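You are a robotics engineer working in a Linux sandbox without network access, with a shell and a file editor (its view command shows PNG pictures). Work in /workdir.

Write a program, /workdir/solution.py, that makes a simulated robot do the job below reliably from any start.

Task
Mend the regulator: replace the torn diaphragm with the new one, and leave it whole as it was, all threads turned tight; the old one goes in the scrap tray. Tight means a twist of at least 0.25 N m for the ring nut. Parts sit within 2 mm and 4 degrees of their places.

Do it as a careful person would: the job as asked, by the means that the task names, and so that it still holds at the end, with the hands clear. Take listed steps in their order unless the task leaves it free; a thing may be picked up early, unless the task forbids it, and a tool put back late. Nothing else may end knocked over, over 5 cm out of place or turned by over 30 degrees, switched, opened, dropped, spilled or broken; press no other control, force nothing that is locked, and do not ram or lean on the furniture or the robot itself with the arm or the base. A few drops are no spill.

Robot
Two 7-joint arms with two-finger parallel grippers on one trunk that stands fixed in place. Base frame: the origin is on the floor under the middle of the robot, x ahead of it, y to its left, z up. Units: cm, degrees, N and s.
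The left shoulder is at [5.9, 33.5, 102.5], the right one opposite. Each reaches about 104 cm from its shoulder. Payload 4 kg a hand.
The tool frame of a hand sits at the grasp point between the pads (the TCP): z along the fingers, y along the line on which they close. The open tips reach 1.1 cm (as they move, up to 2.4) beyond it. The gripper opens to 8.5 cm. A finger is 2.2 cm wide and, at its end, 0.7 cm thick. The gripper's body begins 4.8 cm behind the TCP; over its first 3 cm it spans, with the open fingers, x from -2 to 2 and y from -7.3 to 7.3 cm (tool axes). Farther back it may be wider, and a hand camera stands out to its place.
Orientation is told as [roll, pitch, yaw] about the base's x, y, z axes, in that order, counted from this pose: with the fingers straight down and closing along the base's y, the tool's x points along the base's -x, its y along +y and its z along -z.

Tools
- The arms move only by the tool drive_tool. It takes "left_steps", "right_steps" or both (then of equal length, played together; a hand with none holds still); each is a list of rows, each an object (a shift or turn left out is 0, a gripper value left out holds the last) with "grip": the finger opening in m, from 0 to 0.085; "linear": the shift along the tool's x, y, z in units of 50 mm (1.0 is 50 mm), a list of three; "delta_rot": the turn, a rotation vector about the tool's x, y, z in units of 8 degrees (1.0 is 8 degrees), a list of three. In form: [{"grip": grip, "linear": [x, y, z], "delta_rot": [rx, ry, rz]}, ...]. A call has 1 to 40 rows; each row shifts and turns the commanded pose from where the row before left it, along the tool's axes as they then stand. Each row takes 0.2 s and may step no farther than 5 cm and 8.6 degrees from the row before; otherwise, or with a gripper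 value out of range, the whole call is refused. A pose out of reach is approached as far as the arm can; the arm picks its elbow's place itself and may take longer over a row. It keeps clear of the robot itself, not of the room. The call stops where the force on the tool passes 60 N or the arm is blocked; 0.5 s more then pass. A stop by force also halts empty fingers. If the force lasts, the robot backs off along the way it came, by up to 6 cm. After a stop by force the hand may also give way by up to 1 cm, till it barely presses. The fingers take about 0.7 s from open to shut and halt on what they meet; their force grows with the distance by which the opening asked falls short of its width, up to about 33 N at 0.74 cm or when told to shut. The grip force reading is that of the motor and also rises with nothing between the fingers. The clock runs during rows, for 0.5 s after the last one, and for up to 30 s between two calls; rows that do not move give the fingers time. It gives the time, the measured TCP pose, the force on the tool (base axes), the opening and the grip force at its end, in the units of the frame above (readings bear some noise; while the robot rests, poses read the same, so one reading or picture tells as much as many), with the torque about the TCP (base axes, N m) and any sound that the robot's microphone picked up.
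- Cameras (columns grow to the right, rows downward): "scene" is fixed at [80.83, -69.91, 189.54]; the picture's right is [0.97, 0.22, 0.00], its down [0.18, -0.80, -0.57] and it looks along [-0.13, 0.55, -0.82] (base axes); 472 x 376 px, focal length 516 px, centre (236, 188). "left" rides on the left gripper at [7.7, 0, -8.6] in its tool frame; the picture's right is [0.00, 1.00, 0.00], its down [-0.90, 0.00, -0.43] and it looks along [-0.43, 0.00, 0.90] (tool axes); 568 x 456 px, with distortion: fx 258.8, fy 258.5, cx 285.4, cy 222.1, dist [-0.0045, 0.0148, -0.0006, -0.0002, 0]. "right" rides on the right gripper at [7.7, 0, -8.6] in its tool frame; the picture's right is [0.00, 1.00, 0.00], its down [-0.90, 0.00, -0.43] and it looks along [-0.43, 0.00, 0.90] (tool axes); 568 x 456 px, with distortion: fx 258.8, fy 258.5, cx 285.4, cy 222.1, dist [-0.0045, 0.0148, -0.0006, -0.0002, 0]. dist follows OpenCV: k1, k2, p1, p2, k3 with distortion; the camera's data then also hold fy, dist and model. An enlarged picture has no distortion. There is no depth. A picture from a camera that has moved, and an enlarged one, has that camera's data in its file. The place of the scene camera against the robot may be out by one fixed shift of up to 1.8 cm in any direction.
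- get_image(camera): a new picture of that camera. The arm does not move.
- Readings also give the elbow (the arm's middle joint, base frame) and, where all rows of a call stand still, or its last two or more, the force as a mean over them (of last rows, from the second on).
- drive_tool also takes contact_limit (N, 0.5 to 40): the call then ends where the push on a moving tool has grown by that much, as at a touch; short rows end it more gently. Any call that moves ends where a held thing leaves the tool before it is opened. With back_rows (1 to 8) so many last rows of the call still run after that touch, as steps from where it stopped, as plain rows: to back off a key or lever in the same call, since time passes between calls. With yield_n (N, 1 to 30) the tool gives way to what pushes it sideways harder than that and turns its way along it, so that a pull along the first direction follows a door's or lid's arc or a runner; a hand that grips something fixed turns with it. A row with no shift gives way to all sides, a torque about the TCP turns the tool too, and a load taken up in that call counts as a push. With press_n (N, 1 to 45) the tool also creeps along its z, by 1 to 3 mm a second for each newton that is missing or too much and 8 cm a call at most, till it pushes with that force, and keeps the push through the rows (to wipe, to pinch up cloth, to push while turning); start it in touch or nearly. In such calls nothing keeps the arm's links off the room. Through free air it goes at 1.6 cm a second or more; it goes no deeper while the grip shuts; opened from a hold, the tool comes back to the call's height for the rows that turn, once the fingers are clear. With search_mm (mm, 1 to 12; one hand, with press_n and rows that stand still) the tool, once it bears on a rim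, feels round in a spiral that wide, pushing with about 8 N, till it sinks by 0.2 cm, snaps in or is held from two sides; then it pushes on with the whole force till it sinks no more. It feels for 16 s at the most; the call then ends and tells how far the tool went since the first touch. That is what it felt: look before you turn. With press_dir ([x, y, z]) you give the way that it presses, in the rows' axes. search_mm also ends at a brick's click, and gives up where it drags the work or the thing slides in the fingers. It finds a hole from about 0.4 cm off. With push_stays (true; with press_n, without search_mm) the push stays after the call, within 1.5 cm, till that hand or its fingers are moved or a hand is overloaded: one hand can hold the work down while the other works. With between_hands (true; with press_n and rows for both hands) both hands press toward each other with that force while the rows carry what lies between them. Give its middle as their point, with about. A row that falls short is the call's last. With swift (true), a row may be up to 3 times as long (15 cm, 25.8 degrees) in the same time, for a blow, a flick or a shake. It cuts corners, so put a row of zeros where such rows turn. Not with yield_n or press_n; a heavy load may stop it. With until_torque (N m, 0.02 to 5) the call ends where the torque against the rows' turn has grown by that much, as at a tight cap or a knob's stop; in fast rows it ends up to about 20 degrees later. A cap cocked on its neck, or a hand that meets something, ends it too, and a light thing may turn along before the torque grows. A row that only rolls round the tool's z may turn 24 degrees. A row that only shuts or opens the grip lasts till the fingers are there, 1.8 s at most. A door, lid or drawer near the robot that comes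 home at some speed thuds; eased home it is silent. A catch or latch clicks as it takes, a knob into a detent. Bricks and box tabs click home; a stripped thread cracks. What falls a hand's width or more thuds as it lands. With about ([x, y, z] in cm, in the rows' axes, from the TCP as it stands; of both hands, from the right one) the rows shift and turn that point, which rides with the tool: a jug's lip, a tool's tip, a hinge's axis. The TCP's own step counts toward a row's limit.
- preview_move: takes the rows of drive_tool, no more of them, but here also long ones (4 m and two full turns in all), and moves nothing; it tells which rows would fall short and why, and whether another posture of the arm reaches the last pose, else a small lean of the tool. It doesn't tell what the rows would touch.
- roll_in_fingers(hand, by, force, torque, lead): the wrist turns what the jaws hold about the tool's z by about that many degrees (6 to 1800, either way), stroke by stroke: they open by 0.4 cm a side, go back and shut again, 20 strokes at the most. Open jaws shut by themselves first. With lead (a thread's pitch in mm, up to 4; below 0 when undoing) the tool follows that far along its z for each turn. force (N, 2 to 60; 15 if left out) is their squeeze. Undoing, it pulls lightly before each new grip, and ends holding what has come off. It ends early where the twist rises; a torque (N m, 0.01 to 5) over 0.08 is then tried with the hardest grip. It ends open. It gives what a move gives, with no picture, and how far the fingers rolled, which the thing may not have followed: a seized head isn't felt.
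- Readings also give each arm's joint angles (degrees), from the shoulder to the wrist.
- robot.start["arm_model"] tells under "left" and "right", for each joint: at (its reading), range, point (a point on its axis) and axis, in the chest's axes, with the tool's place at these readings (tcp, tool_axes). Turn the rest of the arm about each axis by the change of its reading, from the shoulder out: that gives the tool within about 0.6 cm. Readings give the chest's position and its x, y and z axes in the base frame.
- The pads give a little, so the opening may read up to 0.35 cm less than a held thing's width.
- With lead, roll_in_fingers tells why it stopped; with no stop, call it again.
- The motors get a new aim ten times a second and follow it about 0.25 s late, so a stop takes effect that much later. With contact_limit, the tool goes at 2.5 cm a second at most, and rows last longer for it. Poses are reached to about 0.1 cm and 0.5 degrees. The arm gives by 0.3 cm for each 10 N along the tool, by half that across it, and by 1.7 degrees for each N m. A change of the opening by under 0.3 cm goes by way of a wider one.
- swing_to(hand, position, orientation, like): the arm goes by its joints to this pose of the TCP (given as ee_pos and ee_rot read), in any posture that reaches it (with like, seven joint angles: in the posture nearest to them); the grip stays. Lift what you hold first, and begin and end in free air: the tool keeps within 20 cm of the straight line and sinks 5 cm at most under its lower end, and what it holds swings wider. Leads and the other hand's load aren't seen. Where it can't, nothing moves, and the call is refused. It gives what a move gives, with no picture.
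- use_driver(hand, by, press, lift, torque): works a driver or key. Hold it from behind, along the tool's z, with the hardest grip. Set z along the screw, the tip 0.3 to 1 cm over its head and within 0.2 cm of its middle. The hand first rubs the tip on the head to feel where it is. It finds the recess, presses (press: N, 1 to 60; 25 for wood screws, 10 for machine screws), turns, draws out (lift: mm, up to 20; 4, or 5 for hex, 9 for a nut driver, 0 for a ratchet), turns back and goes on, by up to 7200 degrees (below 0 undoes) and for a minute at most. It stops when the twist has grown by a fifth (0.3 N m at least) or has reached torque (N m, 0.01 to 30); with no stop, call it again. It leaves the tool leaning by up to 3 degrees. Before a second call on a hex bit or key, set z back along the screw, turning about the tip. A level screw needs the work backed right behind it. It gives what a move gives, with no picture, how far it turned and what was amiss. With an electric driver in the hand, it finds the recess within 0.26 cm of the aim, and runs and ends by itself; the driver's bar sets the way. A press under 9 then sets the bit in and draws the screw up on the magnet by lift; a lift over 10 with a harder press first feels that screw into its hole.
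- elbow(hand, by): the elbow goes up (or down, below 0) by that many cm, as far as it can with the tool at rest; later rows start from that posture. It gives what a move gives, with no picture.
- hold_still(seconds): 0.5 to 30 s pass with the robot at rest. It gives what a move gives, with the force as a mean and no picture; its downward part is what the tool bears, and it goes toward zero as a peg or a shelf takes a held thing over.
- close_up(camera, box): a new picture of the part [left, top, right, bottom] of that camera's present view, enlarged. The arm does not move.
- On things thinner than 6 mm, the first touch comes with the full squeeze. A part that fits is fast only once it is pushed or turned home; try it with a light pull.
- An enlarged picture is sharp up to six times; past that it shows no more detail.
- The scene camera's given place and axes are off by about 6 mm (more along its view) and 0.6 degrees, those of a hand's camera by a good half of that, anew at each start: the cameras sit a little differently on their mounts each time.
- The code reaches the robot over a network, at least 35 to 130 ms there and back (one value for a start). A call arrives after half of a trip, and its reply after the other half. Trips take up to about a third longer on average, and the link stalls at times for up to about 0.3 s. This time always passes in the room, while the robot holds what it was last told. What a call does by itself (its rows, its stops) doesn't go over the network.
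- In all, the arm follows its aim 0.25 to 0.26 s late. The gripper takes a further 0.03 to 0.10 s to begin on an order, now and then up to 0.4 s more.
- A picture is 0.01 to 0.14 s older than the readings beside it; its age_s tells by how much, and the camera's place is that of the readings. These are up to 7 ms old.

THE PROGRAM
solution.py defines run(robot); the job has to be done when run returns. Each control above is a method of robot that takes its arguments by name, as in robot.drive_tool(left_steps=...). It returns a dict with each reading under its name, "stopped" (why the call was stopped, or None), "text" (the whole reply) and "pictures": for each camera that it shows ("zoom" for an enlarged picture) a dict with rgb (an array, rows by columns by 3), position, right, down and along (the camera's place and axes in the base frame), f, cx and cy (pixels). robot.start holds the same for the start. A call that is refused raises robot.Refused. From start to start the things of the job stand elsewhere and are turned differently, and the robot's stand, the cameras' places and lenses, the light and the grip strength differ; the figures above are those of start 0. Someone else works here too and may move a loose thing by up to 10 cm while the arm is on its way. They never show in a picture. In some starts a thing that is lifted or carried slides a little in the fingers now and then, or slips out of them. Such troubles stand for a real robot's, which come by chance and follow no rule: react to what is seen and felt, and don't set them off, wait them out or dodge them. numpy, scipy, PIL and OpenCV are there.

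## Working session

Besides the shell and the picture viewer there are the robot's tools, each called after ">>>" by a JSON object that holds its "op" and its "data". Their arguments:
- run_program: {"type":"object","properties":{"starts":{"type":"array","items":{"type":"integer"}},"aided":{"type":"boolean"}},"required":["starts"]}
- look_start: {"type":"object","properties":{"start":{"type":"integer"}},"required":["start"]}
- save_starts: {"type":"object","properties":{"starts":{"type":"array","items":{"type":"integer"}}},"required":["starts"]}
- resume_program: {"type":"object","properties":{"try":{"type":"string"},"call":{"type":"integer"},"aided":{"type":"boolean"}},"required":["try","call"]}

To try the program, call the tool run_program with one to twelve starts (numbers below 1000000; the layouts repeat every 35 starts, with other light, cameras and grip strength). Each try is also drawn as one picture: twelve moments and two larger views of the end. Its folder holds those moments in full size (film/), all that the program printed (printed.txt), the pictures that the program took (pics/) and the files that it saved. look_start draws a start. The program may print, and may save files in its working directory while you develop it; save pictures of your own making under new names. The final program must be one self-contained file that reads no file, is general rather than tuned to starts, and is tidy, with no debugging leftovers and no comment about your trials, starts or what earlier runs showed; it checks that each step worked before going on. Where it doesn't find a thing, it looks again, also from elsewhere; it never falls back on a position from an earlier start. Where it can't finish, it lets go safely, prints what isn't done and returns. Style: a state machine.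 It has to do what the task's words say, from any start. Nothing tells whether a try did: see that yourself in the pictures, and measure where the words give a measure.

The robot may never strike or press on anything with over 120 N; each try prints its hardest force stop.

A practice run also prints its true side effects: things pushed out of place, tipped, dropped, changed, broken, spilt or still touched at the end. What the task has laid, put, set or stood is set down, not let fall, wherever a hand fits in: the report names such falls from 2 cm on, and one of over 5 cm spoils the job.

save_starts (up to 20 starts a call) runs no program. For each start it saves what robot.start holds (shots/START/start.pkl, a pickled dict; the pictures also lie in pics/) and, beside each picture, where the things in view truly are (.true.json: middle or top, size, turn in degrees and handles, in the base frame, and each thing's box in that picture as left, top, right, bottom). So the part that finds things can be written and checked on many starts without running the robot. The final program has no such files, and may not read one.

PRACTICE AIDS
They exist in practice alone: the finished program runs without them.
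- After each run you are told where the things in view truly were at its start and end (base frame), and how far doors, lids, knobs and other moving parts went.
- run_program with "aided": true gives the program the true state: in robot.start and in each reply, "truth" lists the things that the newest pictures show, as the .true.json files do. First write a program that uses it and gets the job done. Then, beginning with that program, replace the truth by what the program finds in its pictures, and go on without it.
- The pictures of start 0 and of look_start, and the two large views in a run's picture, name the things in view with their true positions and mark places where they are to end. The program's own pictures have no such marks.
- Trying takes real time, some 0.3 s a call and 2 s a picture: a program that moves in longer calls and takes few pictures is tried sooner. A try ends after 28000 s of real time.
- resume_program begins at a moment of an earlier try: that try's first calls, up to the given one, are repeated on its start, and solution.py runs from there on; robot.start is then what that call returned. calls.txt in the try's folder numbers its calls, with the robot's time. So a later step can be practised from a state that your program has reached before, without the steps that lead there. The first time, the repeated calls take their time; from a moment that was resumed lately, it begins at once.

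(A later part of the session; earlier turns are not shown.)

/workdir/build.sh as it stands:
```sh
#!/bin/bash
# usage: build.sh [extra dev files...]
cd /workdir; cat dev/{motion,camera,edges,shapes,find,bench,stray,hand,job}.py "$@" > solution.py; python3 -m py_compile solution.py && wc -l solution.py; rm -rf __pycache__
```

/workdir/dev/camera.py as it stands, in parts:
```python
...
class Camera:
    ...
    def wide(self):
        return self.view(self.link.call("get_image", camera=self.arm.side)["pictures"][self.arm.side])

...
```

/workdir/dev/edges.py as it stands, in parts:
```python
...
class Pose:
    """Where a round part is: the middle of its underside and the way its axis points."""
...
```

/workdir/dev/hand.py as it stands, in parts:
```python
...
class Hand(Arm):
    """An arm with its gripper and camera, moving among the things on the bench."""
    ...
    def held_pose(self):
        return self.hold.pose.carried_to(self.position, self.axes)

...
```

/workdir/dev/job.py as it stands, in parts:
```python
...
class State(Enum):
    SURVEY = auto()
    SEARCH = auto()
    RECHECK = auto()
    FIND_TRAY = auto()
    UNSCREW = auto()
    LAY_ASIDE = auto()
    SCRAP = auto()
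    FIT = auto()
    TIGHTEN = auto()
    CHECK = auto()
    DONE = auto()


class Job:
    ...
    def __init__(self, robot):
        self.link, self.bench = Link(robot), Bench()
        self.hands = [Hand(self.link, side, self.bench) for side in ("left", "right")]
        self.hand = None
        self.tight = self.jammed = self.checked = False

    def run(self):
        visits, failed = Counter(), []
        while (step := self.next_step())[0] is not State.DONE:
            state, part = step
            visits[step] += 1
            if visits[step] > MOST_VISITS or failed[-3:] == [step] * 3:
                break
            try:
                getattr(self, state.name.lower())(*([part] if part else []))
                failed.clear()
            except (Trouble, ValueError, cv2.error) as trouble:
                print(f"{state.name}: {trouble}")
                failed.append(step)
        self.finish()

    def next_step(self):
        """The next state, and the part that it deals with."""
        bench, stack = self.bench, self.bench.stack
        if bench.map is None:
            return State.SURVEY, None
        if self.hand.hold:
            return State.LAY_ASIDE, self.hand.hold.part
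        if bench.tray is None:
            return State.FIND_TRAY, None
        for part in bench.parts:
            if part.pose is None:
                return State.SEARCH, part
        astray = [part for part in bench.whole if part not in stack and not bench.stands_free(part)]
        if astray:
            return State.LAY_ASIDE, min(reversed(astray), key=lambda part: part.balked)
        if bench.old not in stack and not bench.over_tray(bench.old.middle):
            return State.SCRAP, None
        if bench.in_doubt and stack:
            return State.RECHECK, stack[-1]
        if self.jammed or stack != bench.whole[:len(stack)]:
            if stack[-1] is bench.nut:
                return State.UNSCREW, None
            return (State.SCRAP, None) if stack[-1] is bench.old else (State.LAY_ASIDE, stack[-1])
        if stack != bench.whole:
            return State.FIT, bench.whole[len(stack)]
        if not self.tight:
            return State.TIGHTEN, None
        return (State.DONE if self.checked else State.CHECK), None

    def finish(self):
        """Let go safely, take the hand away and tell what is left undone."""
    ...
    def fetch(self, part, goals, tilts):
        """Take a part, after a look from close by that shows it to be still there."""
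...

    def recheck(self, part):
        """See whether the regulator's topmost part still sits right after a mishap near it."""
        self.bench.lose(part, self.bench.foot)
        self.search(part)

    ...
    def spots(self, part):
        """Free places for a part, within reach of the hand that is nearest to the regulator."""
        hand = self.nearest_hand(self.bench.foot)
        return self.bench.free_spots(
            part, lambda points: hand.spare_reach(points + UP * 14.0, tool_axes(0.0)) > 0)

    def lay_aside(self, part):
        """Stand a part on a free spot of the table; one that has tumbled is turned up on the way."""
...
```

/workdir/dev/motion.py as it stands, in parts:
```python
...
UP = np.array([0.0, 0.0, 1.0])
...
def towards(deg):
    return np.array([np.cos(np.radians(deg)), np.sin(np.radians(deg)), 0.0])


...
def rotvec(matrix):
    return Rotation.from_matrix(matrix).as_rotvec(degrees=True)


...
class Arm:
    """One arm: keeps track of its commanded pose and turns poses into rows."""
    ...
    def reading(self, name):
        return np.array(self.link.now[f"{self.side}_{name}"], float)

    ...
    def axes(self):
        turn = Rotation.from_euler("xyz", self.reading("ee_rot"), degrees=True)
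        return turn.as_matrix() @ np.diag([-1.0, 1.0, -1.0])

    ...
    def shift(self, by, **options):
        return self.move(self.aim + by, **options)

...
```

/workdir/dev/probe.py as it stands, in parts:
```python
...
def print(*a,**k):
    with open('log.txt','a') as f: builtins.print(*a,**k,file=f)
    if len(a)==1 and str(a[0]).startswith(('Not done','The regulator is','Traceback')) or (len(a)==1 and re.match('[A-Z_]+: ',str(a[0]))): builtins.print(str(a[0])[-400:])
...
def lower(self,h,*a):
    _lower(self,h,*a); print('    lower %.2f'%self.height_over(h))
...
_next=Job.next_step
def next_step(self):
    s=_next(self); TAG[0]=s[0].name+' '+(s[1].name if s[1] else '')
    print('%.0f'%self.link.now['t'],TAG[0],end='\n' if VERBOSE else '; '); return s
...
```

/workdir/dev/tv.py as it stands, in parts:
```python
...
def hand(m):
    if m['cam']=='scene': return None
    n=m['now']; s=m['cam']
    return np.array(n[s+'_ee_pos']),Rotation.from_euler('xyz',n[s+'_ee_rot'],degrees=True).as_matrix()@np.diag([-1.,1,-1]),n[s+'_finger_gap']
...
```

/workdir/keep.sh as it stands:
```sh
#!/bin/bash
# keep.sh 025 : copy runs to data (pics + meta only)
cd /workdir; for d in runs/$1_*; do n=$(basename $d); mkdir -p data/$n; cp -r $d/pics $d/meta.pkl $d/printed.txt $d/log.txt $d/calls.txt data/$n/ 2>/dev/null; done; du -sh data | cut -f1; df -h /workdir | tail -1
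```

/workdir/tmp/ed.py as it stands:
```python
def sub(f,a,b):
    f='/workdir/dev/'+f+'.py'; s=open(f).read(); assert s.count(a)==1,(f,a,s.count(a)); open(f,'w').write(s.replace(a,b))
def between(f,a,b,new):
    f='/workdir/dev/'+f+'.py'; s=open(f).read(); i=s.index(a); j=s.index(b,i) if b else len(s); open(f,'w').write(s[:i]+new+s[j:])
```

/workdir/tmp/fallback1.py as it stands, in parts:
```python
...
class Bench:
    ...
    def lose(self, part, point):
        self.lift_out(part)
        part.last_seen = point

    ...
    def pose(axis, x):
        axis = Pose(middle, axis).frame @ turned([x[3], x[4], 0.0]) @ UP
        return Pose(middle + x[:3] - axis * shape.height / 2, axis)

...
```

```bash
cd /workdir/tmp; cat > e.py <<'EOF'
from ed import *
sub('job','''    RECHECK = auto()
''','''    UNCOVER = auto()
    RECHECK = auto()
''')
between('job','        self.tight = self.jammed = self.checked = False','    def next_step','''        self.tight = self.jammed = self.checked = False
        self.visits = Counter()
        self.failed = []  # the steps that have gone wrong since the last one that worked

    def run(self):
        while (step := self.next_step())[0] is not State.DONE:
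            state, part = step
            self.visits[step] += 1
            if self.visits[step] > MOST_VISITS or self.failed[-3:] == [step] * 3:
                break
            try:
                getattr(self, state.name.lower())(*([part] if part else []))
                self.failed.clear()
            except (Trouble, ValueError, cv2.error) as trouble:
                print(f"{state.name}: {trouble}")
                self.failed.append(step)
        self.finish()

''')
sub('job','''        for part in bench.parts:
            if part.pose is None:
                return State.SEARCH, part
''','''        if (self.failed[-1:] == [(State.SEARCH, bench.spring)] and bench.bonnet not in stack
                and self.visits[State.UNCOVER, None] < 2):
            return State.UNCOVER, None
        for part in reversed(bench.parts):
            if part.pose is None:
                return State.SEARCH, part
''')
sub('job','''    def recheck(self, part):''','''    def uncover(self):
        """The spring may have come along inside the bonnet: lift that off and put it elsewhere."""
        spring, bonnet = self.bench.spring, self.bench.bonnet
        self.fetch(bonnet, self.spots(bonnet), bonnet.release_tilts)
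        spring.pose = Pose(self.hand.held_pose().base)
        try:
            self.lay_aside(bonnet)
        finally:
            self.bench.lose(spring, spring.pose.base)

    def recheck(self, part):''')
EOF
python3 e.py; cd ..; cat >> dev/probe.py <<'EOF'
AIMS=[]
_trim=Arm.trim_aim
def trim_aim(self):
    a0,x0=self.aim.copy(),self.aim_axes.copy(); _trim(self)
    AIMS.append((self.link.now['t'],self.side,TAG[0],a0,self.position,self.aim.copy(),rotvec(self.axes@x0.T),rotvec(self.aim_axes@x0.T),NCALL[0],NSYNC[0],self.reading('joint angles')))
    pickle.dump(AIMS,open('aims.pkl','wb'))
Arm.trim_aim=trim_aim
NCALL=[0]; NSYNC=[0]; _drive=Arm.drive
def drive(self,st,*a,**k):
    NCALL[0]+=1
    if not np.allclose(self.aim,getattr(self,'_last',0)): NSYNC[0]+=1
    r=_drive(self,st,*a,**k); self._last=self.aim.copy()
    if not r: NSYNC[0]+=1
    return r
Arm.drive=drive
EOF
cat > dev/drag.py <<'EOF'


# ---- development only: lifts the bonnet off centre on purpose, to practise the recovery
_take=Hand.take; DRAG=[0]
def take(self,g):
    b=self.bench; first=g.part is b.bonnet and g.part in b.stack and not DRAG[0]
    _take(self,g)
    if first:
        DRAG[0]=1; d=0.5*towards(self.link.now['t']*100)
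        self.shift(UP*1.0+d*.5,pace=1.05); self.shift(UP*1.5+d*.5,pace=1.05); self.shift(UP*3.2,pace=1.05)
        self.camera.wide(); print('  DRAG',d,TRUTH.get('spring',{}).get('centre'),TRUTH.get('spring',{}).get('tilt'))
Hand.take=take
_next4=Job.next_step
def next_step4(self):
    s=_next4(self)
    return (State.DONE,None) if s[0] is State.SCRAP else s
Job.next_step=next_step4
EOF
./build.sh dev/probe.py dev/drag.py; sed -i 's#\$d/calls.txt#$d/calls.txt $d/aims.pkl#' keep.sh
```

```text
2282 solution.py
```

>>> {"op": "run_program", "data": {"starts": [73,0,1,2,4,5,6,7], "aided": true}}

```text
start 73: the program ran to its end; ended at 325 s after 181 calls; force stops 0; side effects: none; picture: runs/043_start73/film.png
truly, at the start (base frame, cm): diaphragm middle [59.1, 16.6, 75.1], turned -38.0 degrees; bonnet middle [64.3, 5.0, 82.3], turned -45.0 degrees; ring nut middle [64.3, 5.0, 80.2], turned -45.0 degrees; scrap tray top [75.5, -19.1, 74.4], turned 47.0 degrees; scrap tray middle [75.5, -19.1, 75.2], turned 47.0 degrees
truly, at the end (base frame, cm): diaphragm middle [59.1, 16.6, 75.1], turned -38.0 degrees; spring middle [65.3, 14.9, 75.7], turned -77.0 degrees; bonnet middle [66.4, 23.0, 76.4], turned 92.0 degrees; ring nut middle [63.4, -7.1, 74.8], turned -21.0 degrees; torn diaphragm middle [64.4, 5.0, 80.7], turned -45.0 degrees; scrap tray top [75.5, -19.1, 74.4], turned 47.0 degrees
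LAY_ASIDE: the spring is not in the fingers
Not done: the new diaphragm is not in its place; the spring is not in its place; the bonnet is not in its place; the ring nut is not in its place; the torn diaphragm is not in the scrap tray; the ring nut is not tightened

start 0: the program ran to its end; ended at 547 s after 292 calls; force stops 0; side effects: none; picture: runs/043_start0/film.png
truly, at the start (base frame, cm): diaphragm middle [64.0, 6.0, 75.1], turned -63.0 degrees; bonnet middle [57.3, -2.1, 82.3], turned -45.0 degrees; ring nut middle [57.3, -2.1, 80.2], turned -45.0 degrees; scrap tray top [74.4, -18.2, 74.4], turned -59.0 degrees; scrap tray middle [74.4, -18.2, 75.2], turned -59.0 degrees
truly, at the end (base frame, cm): diaphragm middle [64.0, 6.0, 75.1], turned -63.0 degrees; spring middle [65.3, -10.0, 75.7], turned -45.0 degrees; bonnet middle [61.2, -14.0, 76.4], turned -45.0 degrees; ring nut middle [70.5, -4.7, 74.8], turned -11.0 degrees; torn diaphragm middle [57.2, -2.1, 80.7], turned -45.0 degrees; scrap tray top [74.4, -18.2, 74.4], turned -59.0 degrees
truly, parts that move: brown kit box inner wall turns from 90 (shut) to 0 (open) degrees: 0 at the start, 0 to 0 on the way, 0 at the end; brown kit box wall top turns from 90 (shut) to 0 (open) degrees: -0 at the start, -0 to -0 on the way, -0 at the end; brown kit box right front ear turns from 90 (shut) to 0 (open) degrees: -0 at the start, -0 to -0 on the way, -0 at the end; brown kit box front wall turns from 90 (shut) to 0 (open) degrees: -0 at the start, -0 to -0 on the way, -0 at the end; brown kit box left front ear turns from 90 (shut) to 0 (open) degrees: -0 at the start, -0 to -0 on the way, -0 at the end; brown kit box right side turns from 90 (shut) to 0 (open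) degrees: 0 at the start, 0 to 0 on the way, 0 at the end
LAY_ASIDE: the ring nut is not in the fingers
LAY_ASIDE: the spring is not in the fingers
SEARCH: the spring is nowhere to be seen
Not done: the new diaphragm is not in its place; the spring is not in its place; the bonnet is not in its place; the ring nut is not in its place; the torn diaphragm is not in the scrap tray; the ring nut is not tightened

start 1: the program ran to its end; ended at 392 s after 211 calls; force stops 0; side effects: none; picture: runs/043_start1/film.png
truly, at the start (base frame, cm): diaphragm middle [61.1, 32.2, 75.1], turned -88.0 degrees; bonnet middle [47.0, 44.0, 82.3], turned 0.0 degrees; ring nut middle [47.0, 44.0, 80.2], turned 0.0 degrees; scrap tray top [70.6, 49.5, 74.4], turned 21.0 degrees; regulator leaflet middle [62.0, 72.3, 87.3], turned 14.0 degrees; scrap tray middle [70.6, 49.5, 75.2], turned 21.0 degrees
truly, at the end (base frame, cm): diaphragm middle [61.1, 32.2, 75.1], turned -88.0 degrees; spring middle [56.9, 51.0, 75.7], turned 0.0 degrees; bonnet middle [58.0, 45.8, 76.4], turned 33.0 degrees; ring nut middle [50.1, 53.0, 74.8], turned -156.0 degrees; torn diaphragm middle [47.0, 44.0, 80.7], turned 0.0 degrees; scrap tray top [70.6, 49.5, 74.4], turned 21.0 degrees
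LAY_ASIDE: the spring is not in the fingers
SEARCH: swing_to was refused: it found no way there; nothing moved
UNCOVER: the bonnet is not in the fingers
Not done: the new diaphragm is not in its place; the spring is not in its place; the bonnet is not in its place; the ring nut is not in its place; the torn diaphragm is not in the scrap tray; the ring nut is not tightened

start 2: the program ran to its end; ended at 219 s after 125 calls; force stops 0; side effects: none; picture: runs/043_start2/film.png
truly, at the start (base frame, cm): diaphragm middle [67.4, -20.6, 75.1], turned 65.0 degrees; bonnet middle [57.3, -2.1, 82.3], turned -45.0 degrees; ring nut middle [57.3, -2.1, 80.2], turned -45.0 degrees; scrap tray top [88.1, -20.5, 74.4], turned -30.0 degrees
truly, at the end (base frame, cm): diaphragm middle [67.4, -20.6, 75.1], turned 65.0 degrees; spring middle [65.2, -8.1, 75.7], turned -58.0 degrees; bonnet middle [70.3, -6.1, 76.4], turned -45.0 degrees; ring nut middle [66.2, 1.9, 74.8], turned -22.0 degrees; torn diaphragm middle [57.3, -2.2, 80.7], turned -44.0 degrees; scrap tray top [88.1, -20.5, 74.4], turned -30.0 degrees
truly, parts that move: brown kit box inner wall turns from 90 (shut) to 0 (open) degrees: 0 at the start, 0 to 0 on the way, 0 at the end
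Not done: the new diaphragm is not in its place; the spring is not in its place; the bonnet is not in its place; the ring nut is not in its place; the torn diaphragm is not in the scrap tray; the ring nut is not tightened

start 4: the program ran to its end; ended at 270 s after 151 calls; force stops 0; side effects: none; picture: runs/043_start4/film.png
truly, at the start (base frame, cm): diaphragm middle [66.2, -6.8, 75.1], turned 107.0 degrees; bonnet middle [64.3, 4.9, 82.3], turned -45.0 degrees; ring nut middle [64.3, 4.9, 80.2], turned -45.0 degrees; scrap tray top [74.7, -15.3, 74.4], turned -42.0 degrees
truly, at the end (base frame, cm): diaphragm middle [66.2, -6.8, 75.1], turned 107.0 degrees; spring middle [62.4, -3.1, 75.7], turned -46.0 degrees; bonnet middle [64.4, 15.9, 76.4], turned -148.0 degrees; ring nut middle [66.4, 23.9, 74.8], turned -7.0 degrees; torn diaphragm middle [64.3, 5.0, 80.7], turned -45.0 degrees; scrap tray top [74.7, -15.3, 74.4], turned -42.0 degrees
Not done: the new diaphragm is not in its place; the spring is not in its place; the bonnet is not in its place; the ring nut is not in its place; the torn diaphragm is not in the scrap tray; the ring nut is not tightened

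start 5: the program ran to its end; ended at 266 s after 153 calls; force stops 0; side effects: none; picture: runs/043_start5/film.png
truly, at the start (base frame, cm): diaphragm middle [71.0, -20.5, 75.1], turned -146.0 degrees; bonnet middle [64.3, 5.0, 82.3], turned -45.0 degrees; ring nut middle [64.3, 5.0, 80.2], turned -45.0 degrees; scrap tray top [77.6, -7.6, 74.4], turned -44.0 degrees; scrap tray middle [77.6, -7.6, 75.2], turned -44.0 degrees
truly, at the end (base frame, cm): diaphragm middle [71.0, -20.5, 75.1], turned -146.0 degrees; spring middle [67.2, 14.0, 75.7], turned -46.0 degrees; bonnet middle [71.4, 19.0, 76.4], turned -44.0 degrees; ring nut middle [72.3, 10.9, 74.8], turned -7.0 degrees; torn diaphragm middle [64.3, 5.0, 80.7], turned -46.0 degrees; scrap tray top [77.6, -7.6, 74.4], turned -44.0 degrees
truly, parts that move: brown kit box inner wall turns from 90 (shut) to 0 (open) degrees: 0 at the start, 0 to 0 on the way, 0 at the end; brown kit box wall top turns from 90 (shut) to 0 (open) degrees: -0 at the start, -0 to -0 on the way, -0 at the end; brown kit box right front ear turns from 90 (shut) to 0 (open) degrees: -0 at the start, -0 to -0 on the way, -0 at the end
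Not done: the new diaphragm is not in its place; the spring is not in its place; the bonnet is not in its place; the ring nut is not in its place; the torn diaphragm is not in the scrap tray; the ring nut is not tightened

start 6: the program ran to its end; ended at 915 s after 549 calls; force stops 0; side effects: reg spring on the floor; picture: runs/043_start6/film.png
truly, at the start (base frame, cm): diaphragm middle [67.0, -15.9, 75.1], turned -137.0 degrees; bonnet middle [64.3, 4.9, 82.3], turned -45.0 degrees; ring nut middle [64.3, 4.9, 80.2], turned -45.0 degrees; scrap tray top [84.7, -8.9, 74.4], turned -98.0 degrees
truly, at the end (base frame, cm): diaphragm middle [67.0, -15.9, 75.1], turned -137.0 degrees; spring middle [97.9, -50.2, 1.0], turned 120.0 degrees; bonnet middle [71.4, 18.0, 76.4], turned -164.0 degrees; ring nut middle [72.4, 10.9, 74.8], turned -6.0 degrees; torn diaphragm middle [64.3, 5.0, 80.7], turned -46.0 degrees; scrap tray top [84.7, -8.9, 74.4], turned -98.0 degrees
truly, parts that move: brown kit box inner wall turns from 90 (shut) to 0 (open) degrees: 0 at the start, 0 to 0 on the way, 0 at the end; brown kit box wall top turns from 90 (shut) to 0 (open) degrees: -0 at the start, -0 to -0 on the way, -0 at the end; brown kit box right front ear turns from 90 (shut) to 0 (open) degrees: -0 at the start, -0 to -0 on the way, -0 at the end; brown kit box front wall turns from 90 (shut) to 0 (open) degrees: -0 at the start, -0 to -0 on the way, -0 at the end; brown kit box left front ear turns from 90 (shut) to 0 (open) degrees: -0 at the start, -0 to -0 on the way, -0 at the end; brown kit box right side turns from 90 (shut) to 0 (open) degrees: 0 at the start, 0 to 0 on the way, 0 at the end
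LAY_ASIDE: the spring is not in the fingers
SEARCH: the spring is nowhere to be seen
SEARCH: the spring is nowhere to be seen
SEARCH: the spring is nowhere to be seen
SEARCH: the spring is nowhere to be seen
SEARCH: the spring is nowhere to be seen
Not done: the new diaphragm is not in its place; the spring is not in its place; the bonnet is not in its place; the ring nut is not in its place; the torn diaphragm is not in the scrap tray; the ring nut is not tightened

start 7: the program ran to its end; ended at 471 s after 257 calls; force stops 0; side effects: none; picture: runs/043_start7/film.png
truly, at the start (base frame, cm): diaphragm middle [55.6, -9.5, 75.1], turned 0.0 degrees; bonnet middle [60.8, 1.4, 82.3], turned -45.0 degrees; ring nut middle [60.8, 1.4, 80.2], turned -45.0 degrees; scrap tray top [70.8, -15.8, 74.4], turned -51.0 degrees; scrap tray middle [70.8, -15.8, 75.2], turned -51.0 degrees
truly, at the end (base frame, cm): diaphragm middle [55.6, -9.5, 75.1], turned 0.0 degrees; spring middle [53.9, 10.3, 75.7], turned -147.0 degrees; bonnet middle [52.8, -2.6, 76.4], turned -149.0 degrees; ring nut middle [46.8, 1.4, 74.8], turned -21.0 degrees; torn diaphragm middle [60.8, 1.5, 80.7], turned -45.0 degrees; scrap tray top [70.8, -15.8, 74.4], turned -51.0 degrees
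LAY_ASIDE: the spring is not in the fingers
SEARCH: swing_to was refused: it found no way there; nothing moved
Not done: the new diaphragm is not in its place; the spring is not in its place; the bonnet is not in its place; the ring nut is not in its place; the torn diaphragm is not in the scrap tray; the ring nut is not tightened
```

```bash
cd /workdir; ./keep.sh 043; for s in 73 0 1 2 4 5 6 7; do echo "== $s"; grep -v "fit#" runs/043_start$s/log.txt | sed -n '/LAY_ASIDE bonnet/,$p' | cut -c1-170 | head -40; done
```

```text
1.3G
/dev/vda        252G  6.0G   76G   8% /
== 73
171 LAY_ASIDE bonnet
   ! 183.8 ['heard: thud']
  DRAG [0.32 0.38 0.  ] [62.7, 1.0, 76.6] 175
    drop left [66.35 22.96 74.04] slant 0 lean 0 twist 114
    lower -0.05
199 LAY_ASIDE spring
LAY_ASIDE: the spring is not in the fingers
214 SEARCH spring
  LOCATE#24 spring at [64.35  4.96 81.74] -> (array([59.57, -2.21, 74.93]), 'tilt 90') true ([59.7, -2.4, 75.0], 90) 5.2s
  LOCATE#27 spring at [59.57 -2.21 74.93] -> (array([59.44, -2.29, 74.94]), 'tilt 90') true ([59.7, -2.4, 75.0], 90) 1.1s
252 LAY_ASIDE spring
    drop left [65.35 14.96 74.04] slant 70 lean 70 twist 18
    lower 0.04
276 SEARCH spring
  LOCATE#32 spring at [66.08 15.11 74.54] -> (array([65.26, 14.87, 75.74]), 'tilt 0') true ([65.3, 14.9, 75.7], 0) 1.1s
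300 RECHECK torn diaphragm
  LOCATE#35 torn diaphragm at [64.35  4.96 80.42] -> (array([64.39,  4.98, 80.68]), 'tilt 0') true ([64.4, 5.0, 80.7], 0) 1.6s
318 SCRAP 
Not done: the new diaphragm is not in its place; the spring is not in its place; the bonnet is not in its place; the ring nut is not in its place; the torn diaphragm is n
cpu 26
== 0
236 LAY_ASIDE bonnet
  DRAG [-0.17 -0.47  0.  ] None None
    drop right [ 65.27 -10.13  74.07] slant -0 lean 0 twist 9
    lower -0.05
266 LAY_ASIDE spring
LAY_ASIDE: the spring is not in the fingers
278 SEARCH spring
  LOCATE#38 spring at [57.27 -2.13 81.77] -> None true None 5.0s
   ! 356.7 ['right hand out of reach, approached as far as the arm can: row 8 (row 8: joint 1 at its end (1 is at the shoul']
   ! 390.2 ['right hand out of reach, approached as far as the arm can: row 4 (row 4: joint 1 at its end (1 is at the shoul']
  LOCATE#51 spring at [ 90.96 -37.92  74.57] -> None true None 1.5s
  LOCATE#54 spring at [ 85.42 -45.81  74.57] -> None true None 1.5s
SEARCH: the spring is nowhere to be seen
443 UNCOVER 
    drop left [ 61.27 -14.13  74.07] slant 10 lean 10 twist -5
    lower 0.02
464 SEARCH bonnet
  LOCATE#64 bonnet at [ 61.52 -14.23  74.57] -> (array([ 61.17, -14.01,  76.27]), 'tilt 0') true ([61.2, -14.0, 76.4], 0) 4.0s
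494 SEARCH spring
  LOCATE#69 spring at [ 65.63 -10.25  74.57] -> (array([ 65.18, -10.04,  75.77]), 'tilt 0') true ([65.3, -10.0, 75.7], 0) 1.0s
521 RECHECK torn diaphragm
  LOCATE#72 torn diaphragm at [57.27 -2.13 80.45] -> (array([57.23, -2.07, 80.71]), 'tilt 0') true ([57.2, -2.1, 80.7], 0) 1.2s
540 SCRAP 
Not done: the new diaphragm is not in its place; the spring is not in its place; the bonnet is not in its place; the ring nut is not in its place; the torn diaphragm is n
cpu 48
== 1
178 LAY_ASIDE bonnet
  DRAG [0.47 0.17 0.  ] None None
    drop left [57.02 51.   74.  ] slant -0 lean 0 twist -5
    lower -0.05
202 LAY_ASIDE spring
LAY_ASIDE: the spring is not in the fingers
213 SEARCH spring
  LOCATE#24 spring at [47.02 44.   81.7 ] -> None true None 4.2s
SEARCH: swing_to was refused: it found no way there; nothing moved
276 UNCOVER 
    drop left [58.02 46.   74.  ] slant -0 lean 0 twist 31
   ! 313.8 ['stopped in row 2 (left hand): the held thing left the tool; the commanded pose is now the measured one']
UNCOVER: the bonnet is not in the fingers
316 SEARCH bonnet
  LOCATE#36 bonnet at [58.   46.26 74.5 ] -> (array([57.99, 45.81, 76.24]), 'tilt 0') true ([58.0, 45.8, 76.4], 0) 3.7s
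340 SEARCH spring
  LOCATE#41 spring at [57.61 50.64 74.5 ] -> (array([56.84, 51.  , 75.71]), 'tilt 0') true ([56.9, 51.0, 75.7], 0) 1.0s
368 RECHECK torn diaphragm
  LOCATE#44 torn diaphragm at [47.02 44.   80.38] -> (array([47.05, 43.97, 80.6 ]), 'tilt 0') true ([47.0, 44.0, 80.7], 0) 1.1s
387 SCRAP 
Not done: the new diaphragm is not in its place; the spring is not in its place; the bonnet is not in its place; the ring nut is not in its place; the torn diaphragm is n
cpu 30
== 2
171 LAY_ASIDE bonnet
  DRAG [0.47 0.17 0.  ] [57.1, -2.1, 81.8] 0
    drop right [70.27 -6.13 73.98] slant 0 lean 0 twist 7
    lower -0.04
194 LAY_ASIDE spring
    drop right [65.27 -8.13 73.98] slant 0 lean 0 twist -8
    lower 0.04
213 SCRAP 
Not done: the new diaphragm is not in its place; the spring is not in its place; the bonnet is not in its place; the ring nut is not in its place; the torn diaphragm is n
cpu 17
== 4
218 LAY_ASIDE bonnet
  DRAG [-0.43  0.25  0.  ] [64.4, 4.9, 81.8] 0
    drop left [64.35 15.94 73.99] slant -0 lean 0 twist -119
    lower -0.04
243 LAY_ASIDE spring
    drop left [62.35 -3.06 73.99] slant 0 lean 0 twist 3
    lower 0.04
264 SCRAP 
Not done: the new diaphragm is not in its place; the spring is not in its place; the bonnet is not in its place; the ring nut is not in its place; the torn diaphragm is n
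cpu 19
== 5
217 LAY_ASIDE bonnet
  DRAG [ 0.47 -0.17  0.  ] [64.2, 5.0, 81.8] 0
    drop left [71.35 18.97 73.98] slant -0 lean 0 twist -18
    lower -0.02
241 LAY_ASIDE spring
    drop left [67.35 13.97 73.98] slant 0 lean 0 twist -13
    lower 0.02
261 SCRAP 
Not done: the new diaphragm is not in its place; the spring is not in its place; the bonnet is not in its place; the ring nut is not in its place; the torn diaphragm is n
cpu 21
== 6
216 LAY_ASIDE bonnet
  DRAG [ 0.38 -0.32  0.  ] None None
    drop left [69.35 18.96 74.05] slant 0 lean 0 twist -18
   ! 233.2 ['heard: thud, thud, thud, thud']
    lower -0.06
241 LAY_ASIDE spring
LAY_ASIDE: the spring is not in the fingers
254 SEARCH spring
  LOCATE#34 spring at [64.35  4.96 81.75] -> None true None 5.8s
  LOCATE#47 spring at [ 97.96 -30.61  74.55] -> None true ([97.9, -50.2, 1.0], 90) 1.8s
  LOCATE#50 spring at [ 92.41 -38.62  74.55] -> None true ([97.9, -50.2, 1.0], 90) 1.2s
SEARCH: the spring is nowhere to be seen
380 UNCOVER 
    drop left [66.35 14.96 74.05] slant 0 lean 0 twist -58
    lower -0.01
400 SEARCH bonnet
  LOCATE#60 bonnet at [66.62 14.53 74.55] -> (array([66.39, 14.94, 76.32]), 'tilt 0') true ([66.4, 14.9, 76.4], 0) 4.2s
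422 SEARCH spring
  LOCATE#73 spring at [ 97.92 -30.69  74.55] -> None true ([97.9, -50.2, 1.0], 90) 1.3s
  LOCATE#76 spring at [ 92.54 -38.73  74.55] -> None true ([97.9, -50.2, 1.0], 90) 1.2s
SEARCH: the spring is nowhere to be seen
533 UNCOVER 
    drop left [71.35 17.96 74.05] slant -0 lean 0 twist -17
    lower 0.00
554 SEARCH bonnet
  LOCATE#86 bonnet at [71.57 17.54 74.55] -> (array([71.39, 18.01, 76.37]), 'tilt 0') true ([71.4, 18.0, 76.4], 0) 5.4s
574 SEARCH spring
  LOCATE#99 spring at [ 97.98 -30.79  74.55] -> None true ([97.9, -50.2, 1.0], 90) 1.1s
  LOCATE#102 spring at [ 92.29 -38.53  74.55] -> None true ([97.9, -50.2, 1.0], 90) 1.2s
SEARCH: the spring is nowhere to be seen
691 SEARCH spring
  LOCATE#119 spring at [ 98.   -30.55  74.55] -> None true ([97.9, -50.2, 1.0], 90) 1.0s
  LOCATE#122 spring at [ 92.56 -38.66  74.55] -> None true ([97.9, -50.2, 1.0], 90) 0.9s
SEARCH: the spring is nowhere to be seen
796 SEARCH spring
  LOCATE#139 spring at [ 98.01 -30.54  74.55] -> None true ([97.9, -50.2, 1.0], 90) 1.2s
  LOCATE#142 spring at [ 92.7  -38.82  74.55] -> None true ([97.9, -50.2, 1.0], 90) 1.4s
SEARCH: the spring is nowhere to be seen
908 SEARCH spring
Not done: the new diaphragm is not in its place; the spring is not in its place; the bonnet is not in its place; the ring nut is not in its place; the torn diaphragm is n
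== 7
206 LAY_ASIDE bonnet
  DRAG [-0.25 -0.43  0.  ] None None
    drop left [53.81 10.43 74.03] slant 0 lean 0 twist -110
    lower -0.04
230 LAY_ASIDE spring
LAY_ASIDE: the spring is not in the fingers
242 SEARCH spring
  LOCATE#34 spring at [60.81  1.43 81.73] -> None true None 4.8s
SEARCH: swing_to was refused: it found no way there; nothing moved
287 UNCOVER 
    drop left [52.81 -2.57 74.03] slant 0 lean 0 twist 7
    lower -0.02
326 SEARCH bonnet
  LOCATE#46 bonnet at [53.15 -2.93 74.53] -> (array([52.86, -2.64, 76.21]), 'tilt 0') true ([52.8, -2.6, 76.4], 0) 3.9s
355 SEARCH spring
  LOCATE#57 spring at [54.62 10.94 74.53] -> (array([53.81, 10.3 , 75.73]), 'tilt 0') true ([53.9, 10.3, 75.7], 0) 1.0s
445 RECHECK torn diaphragm
  LOCATE#60 torn diaphragm at [60.81  1.43 80.41] -> (array([60.8 ,  1.5 , 80.59]), 'tilt 0') true ([60.8, 1.5, 80.7], 0) 1.5s
464 SCRAP 
Not done: the new diaphragm is not in its place; the spring is not in its place; the bonnet is not in its place; the ring nut is not in its place; the torn diaphragm is n
cpu 32
```

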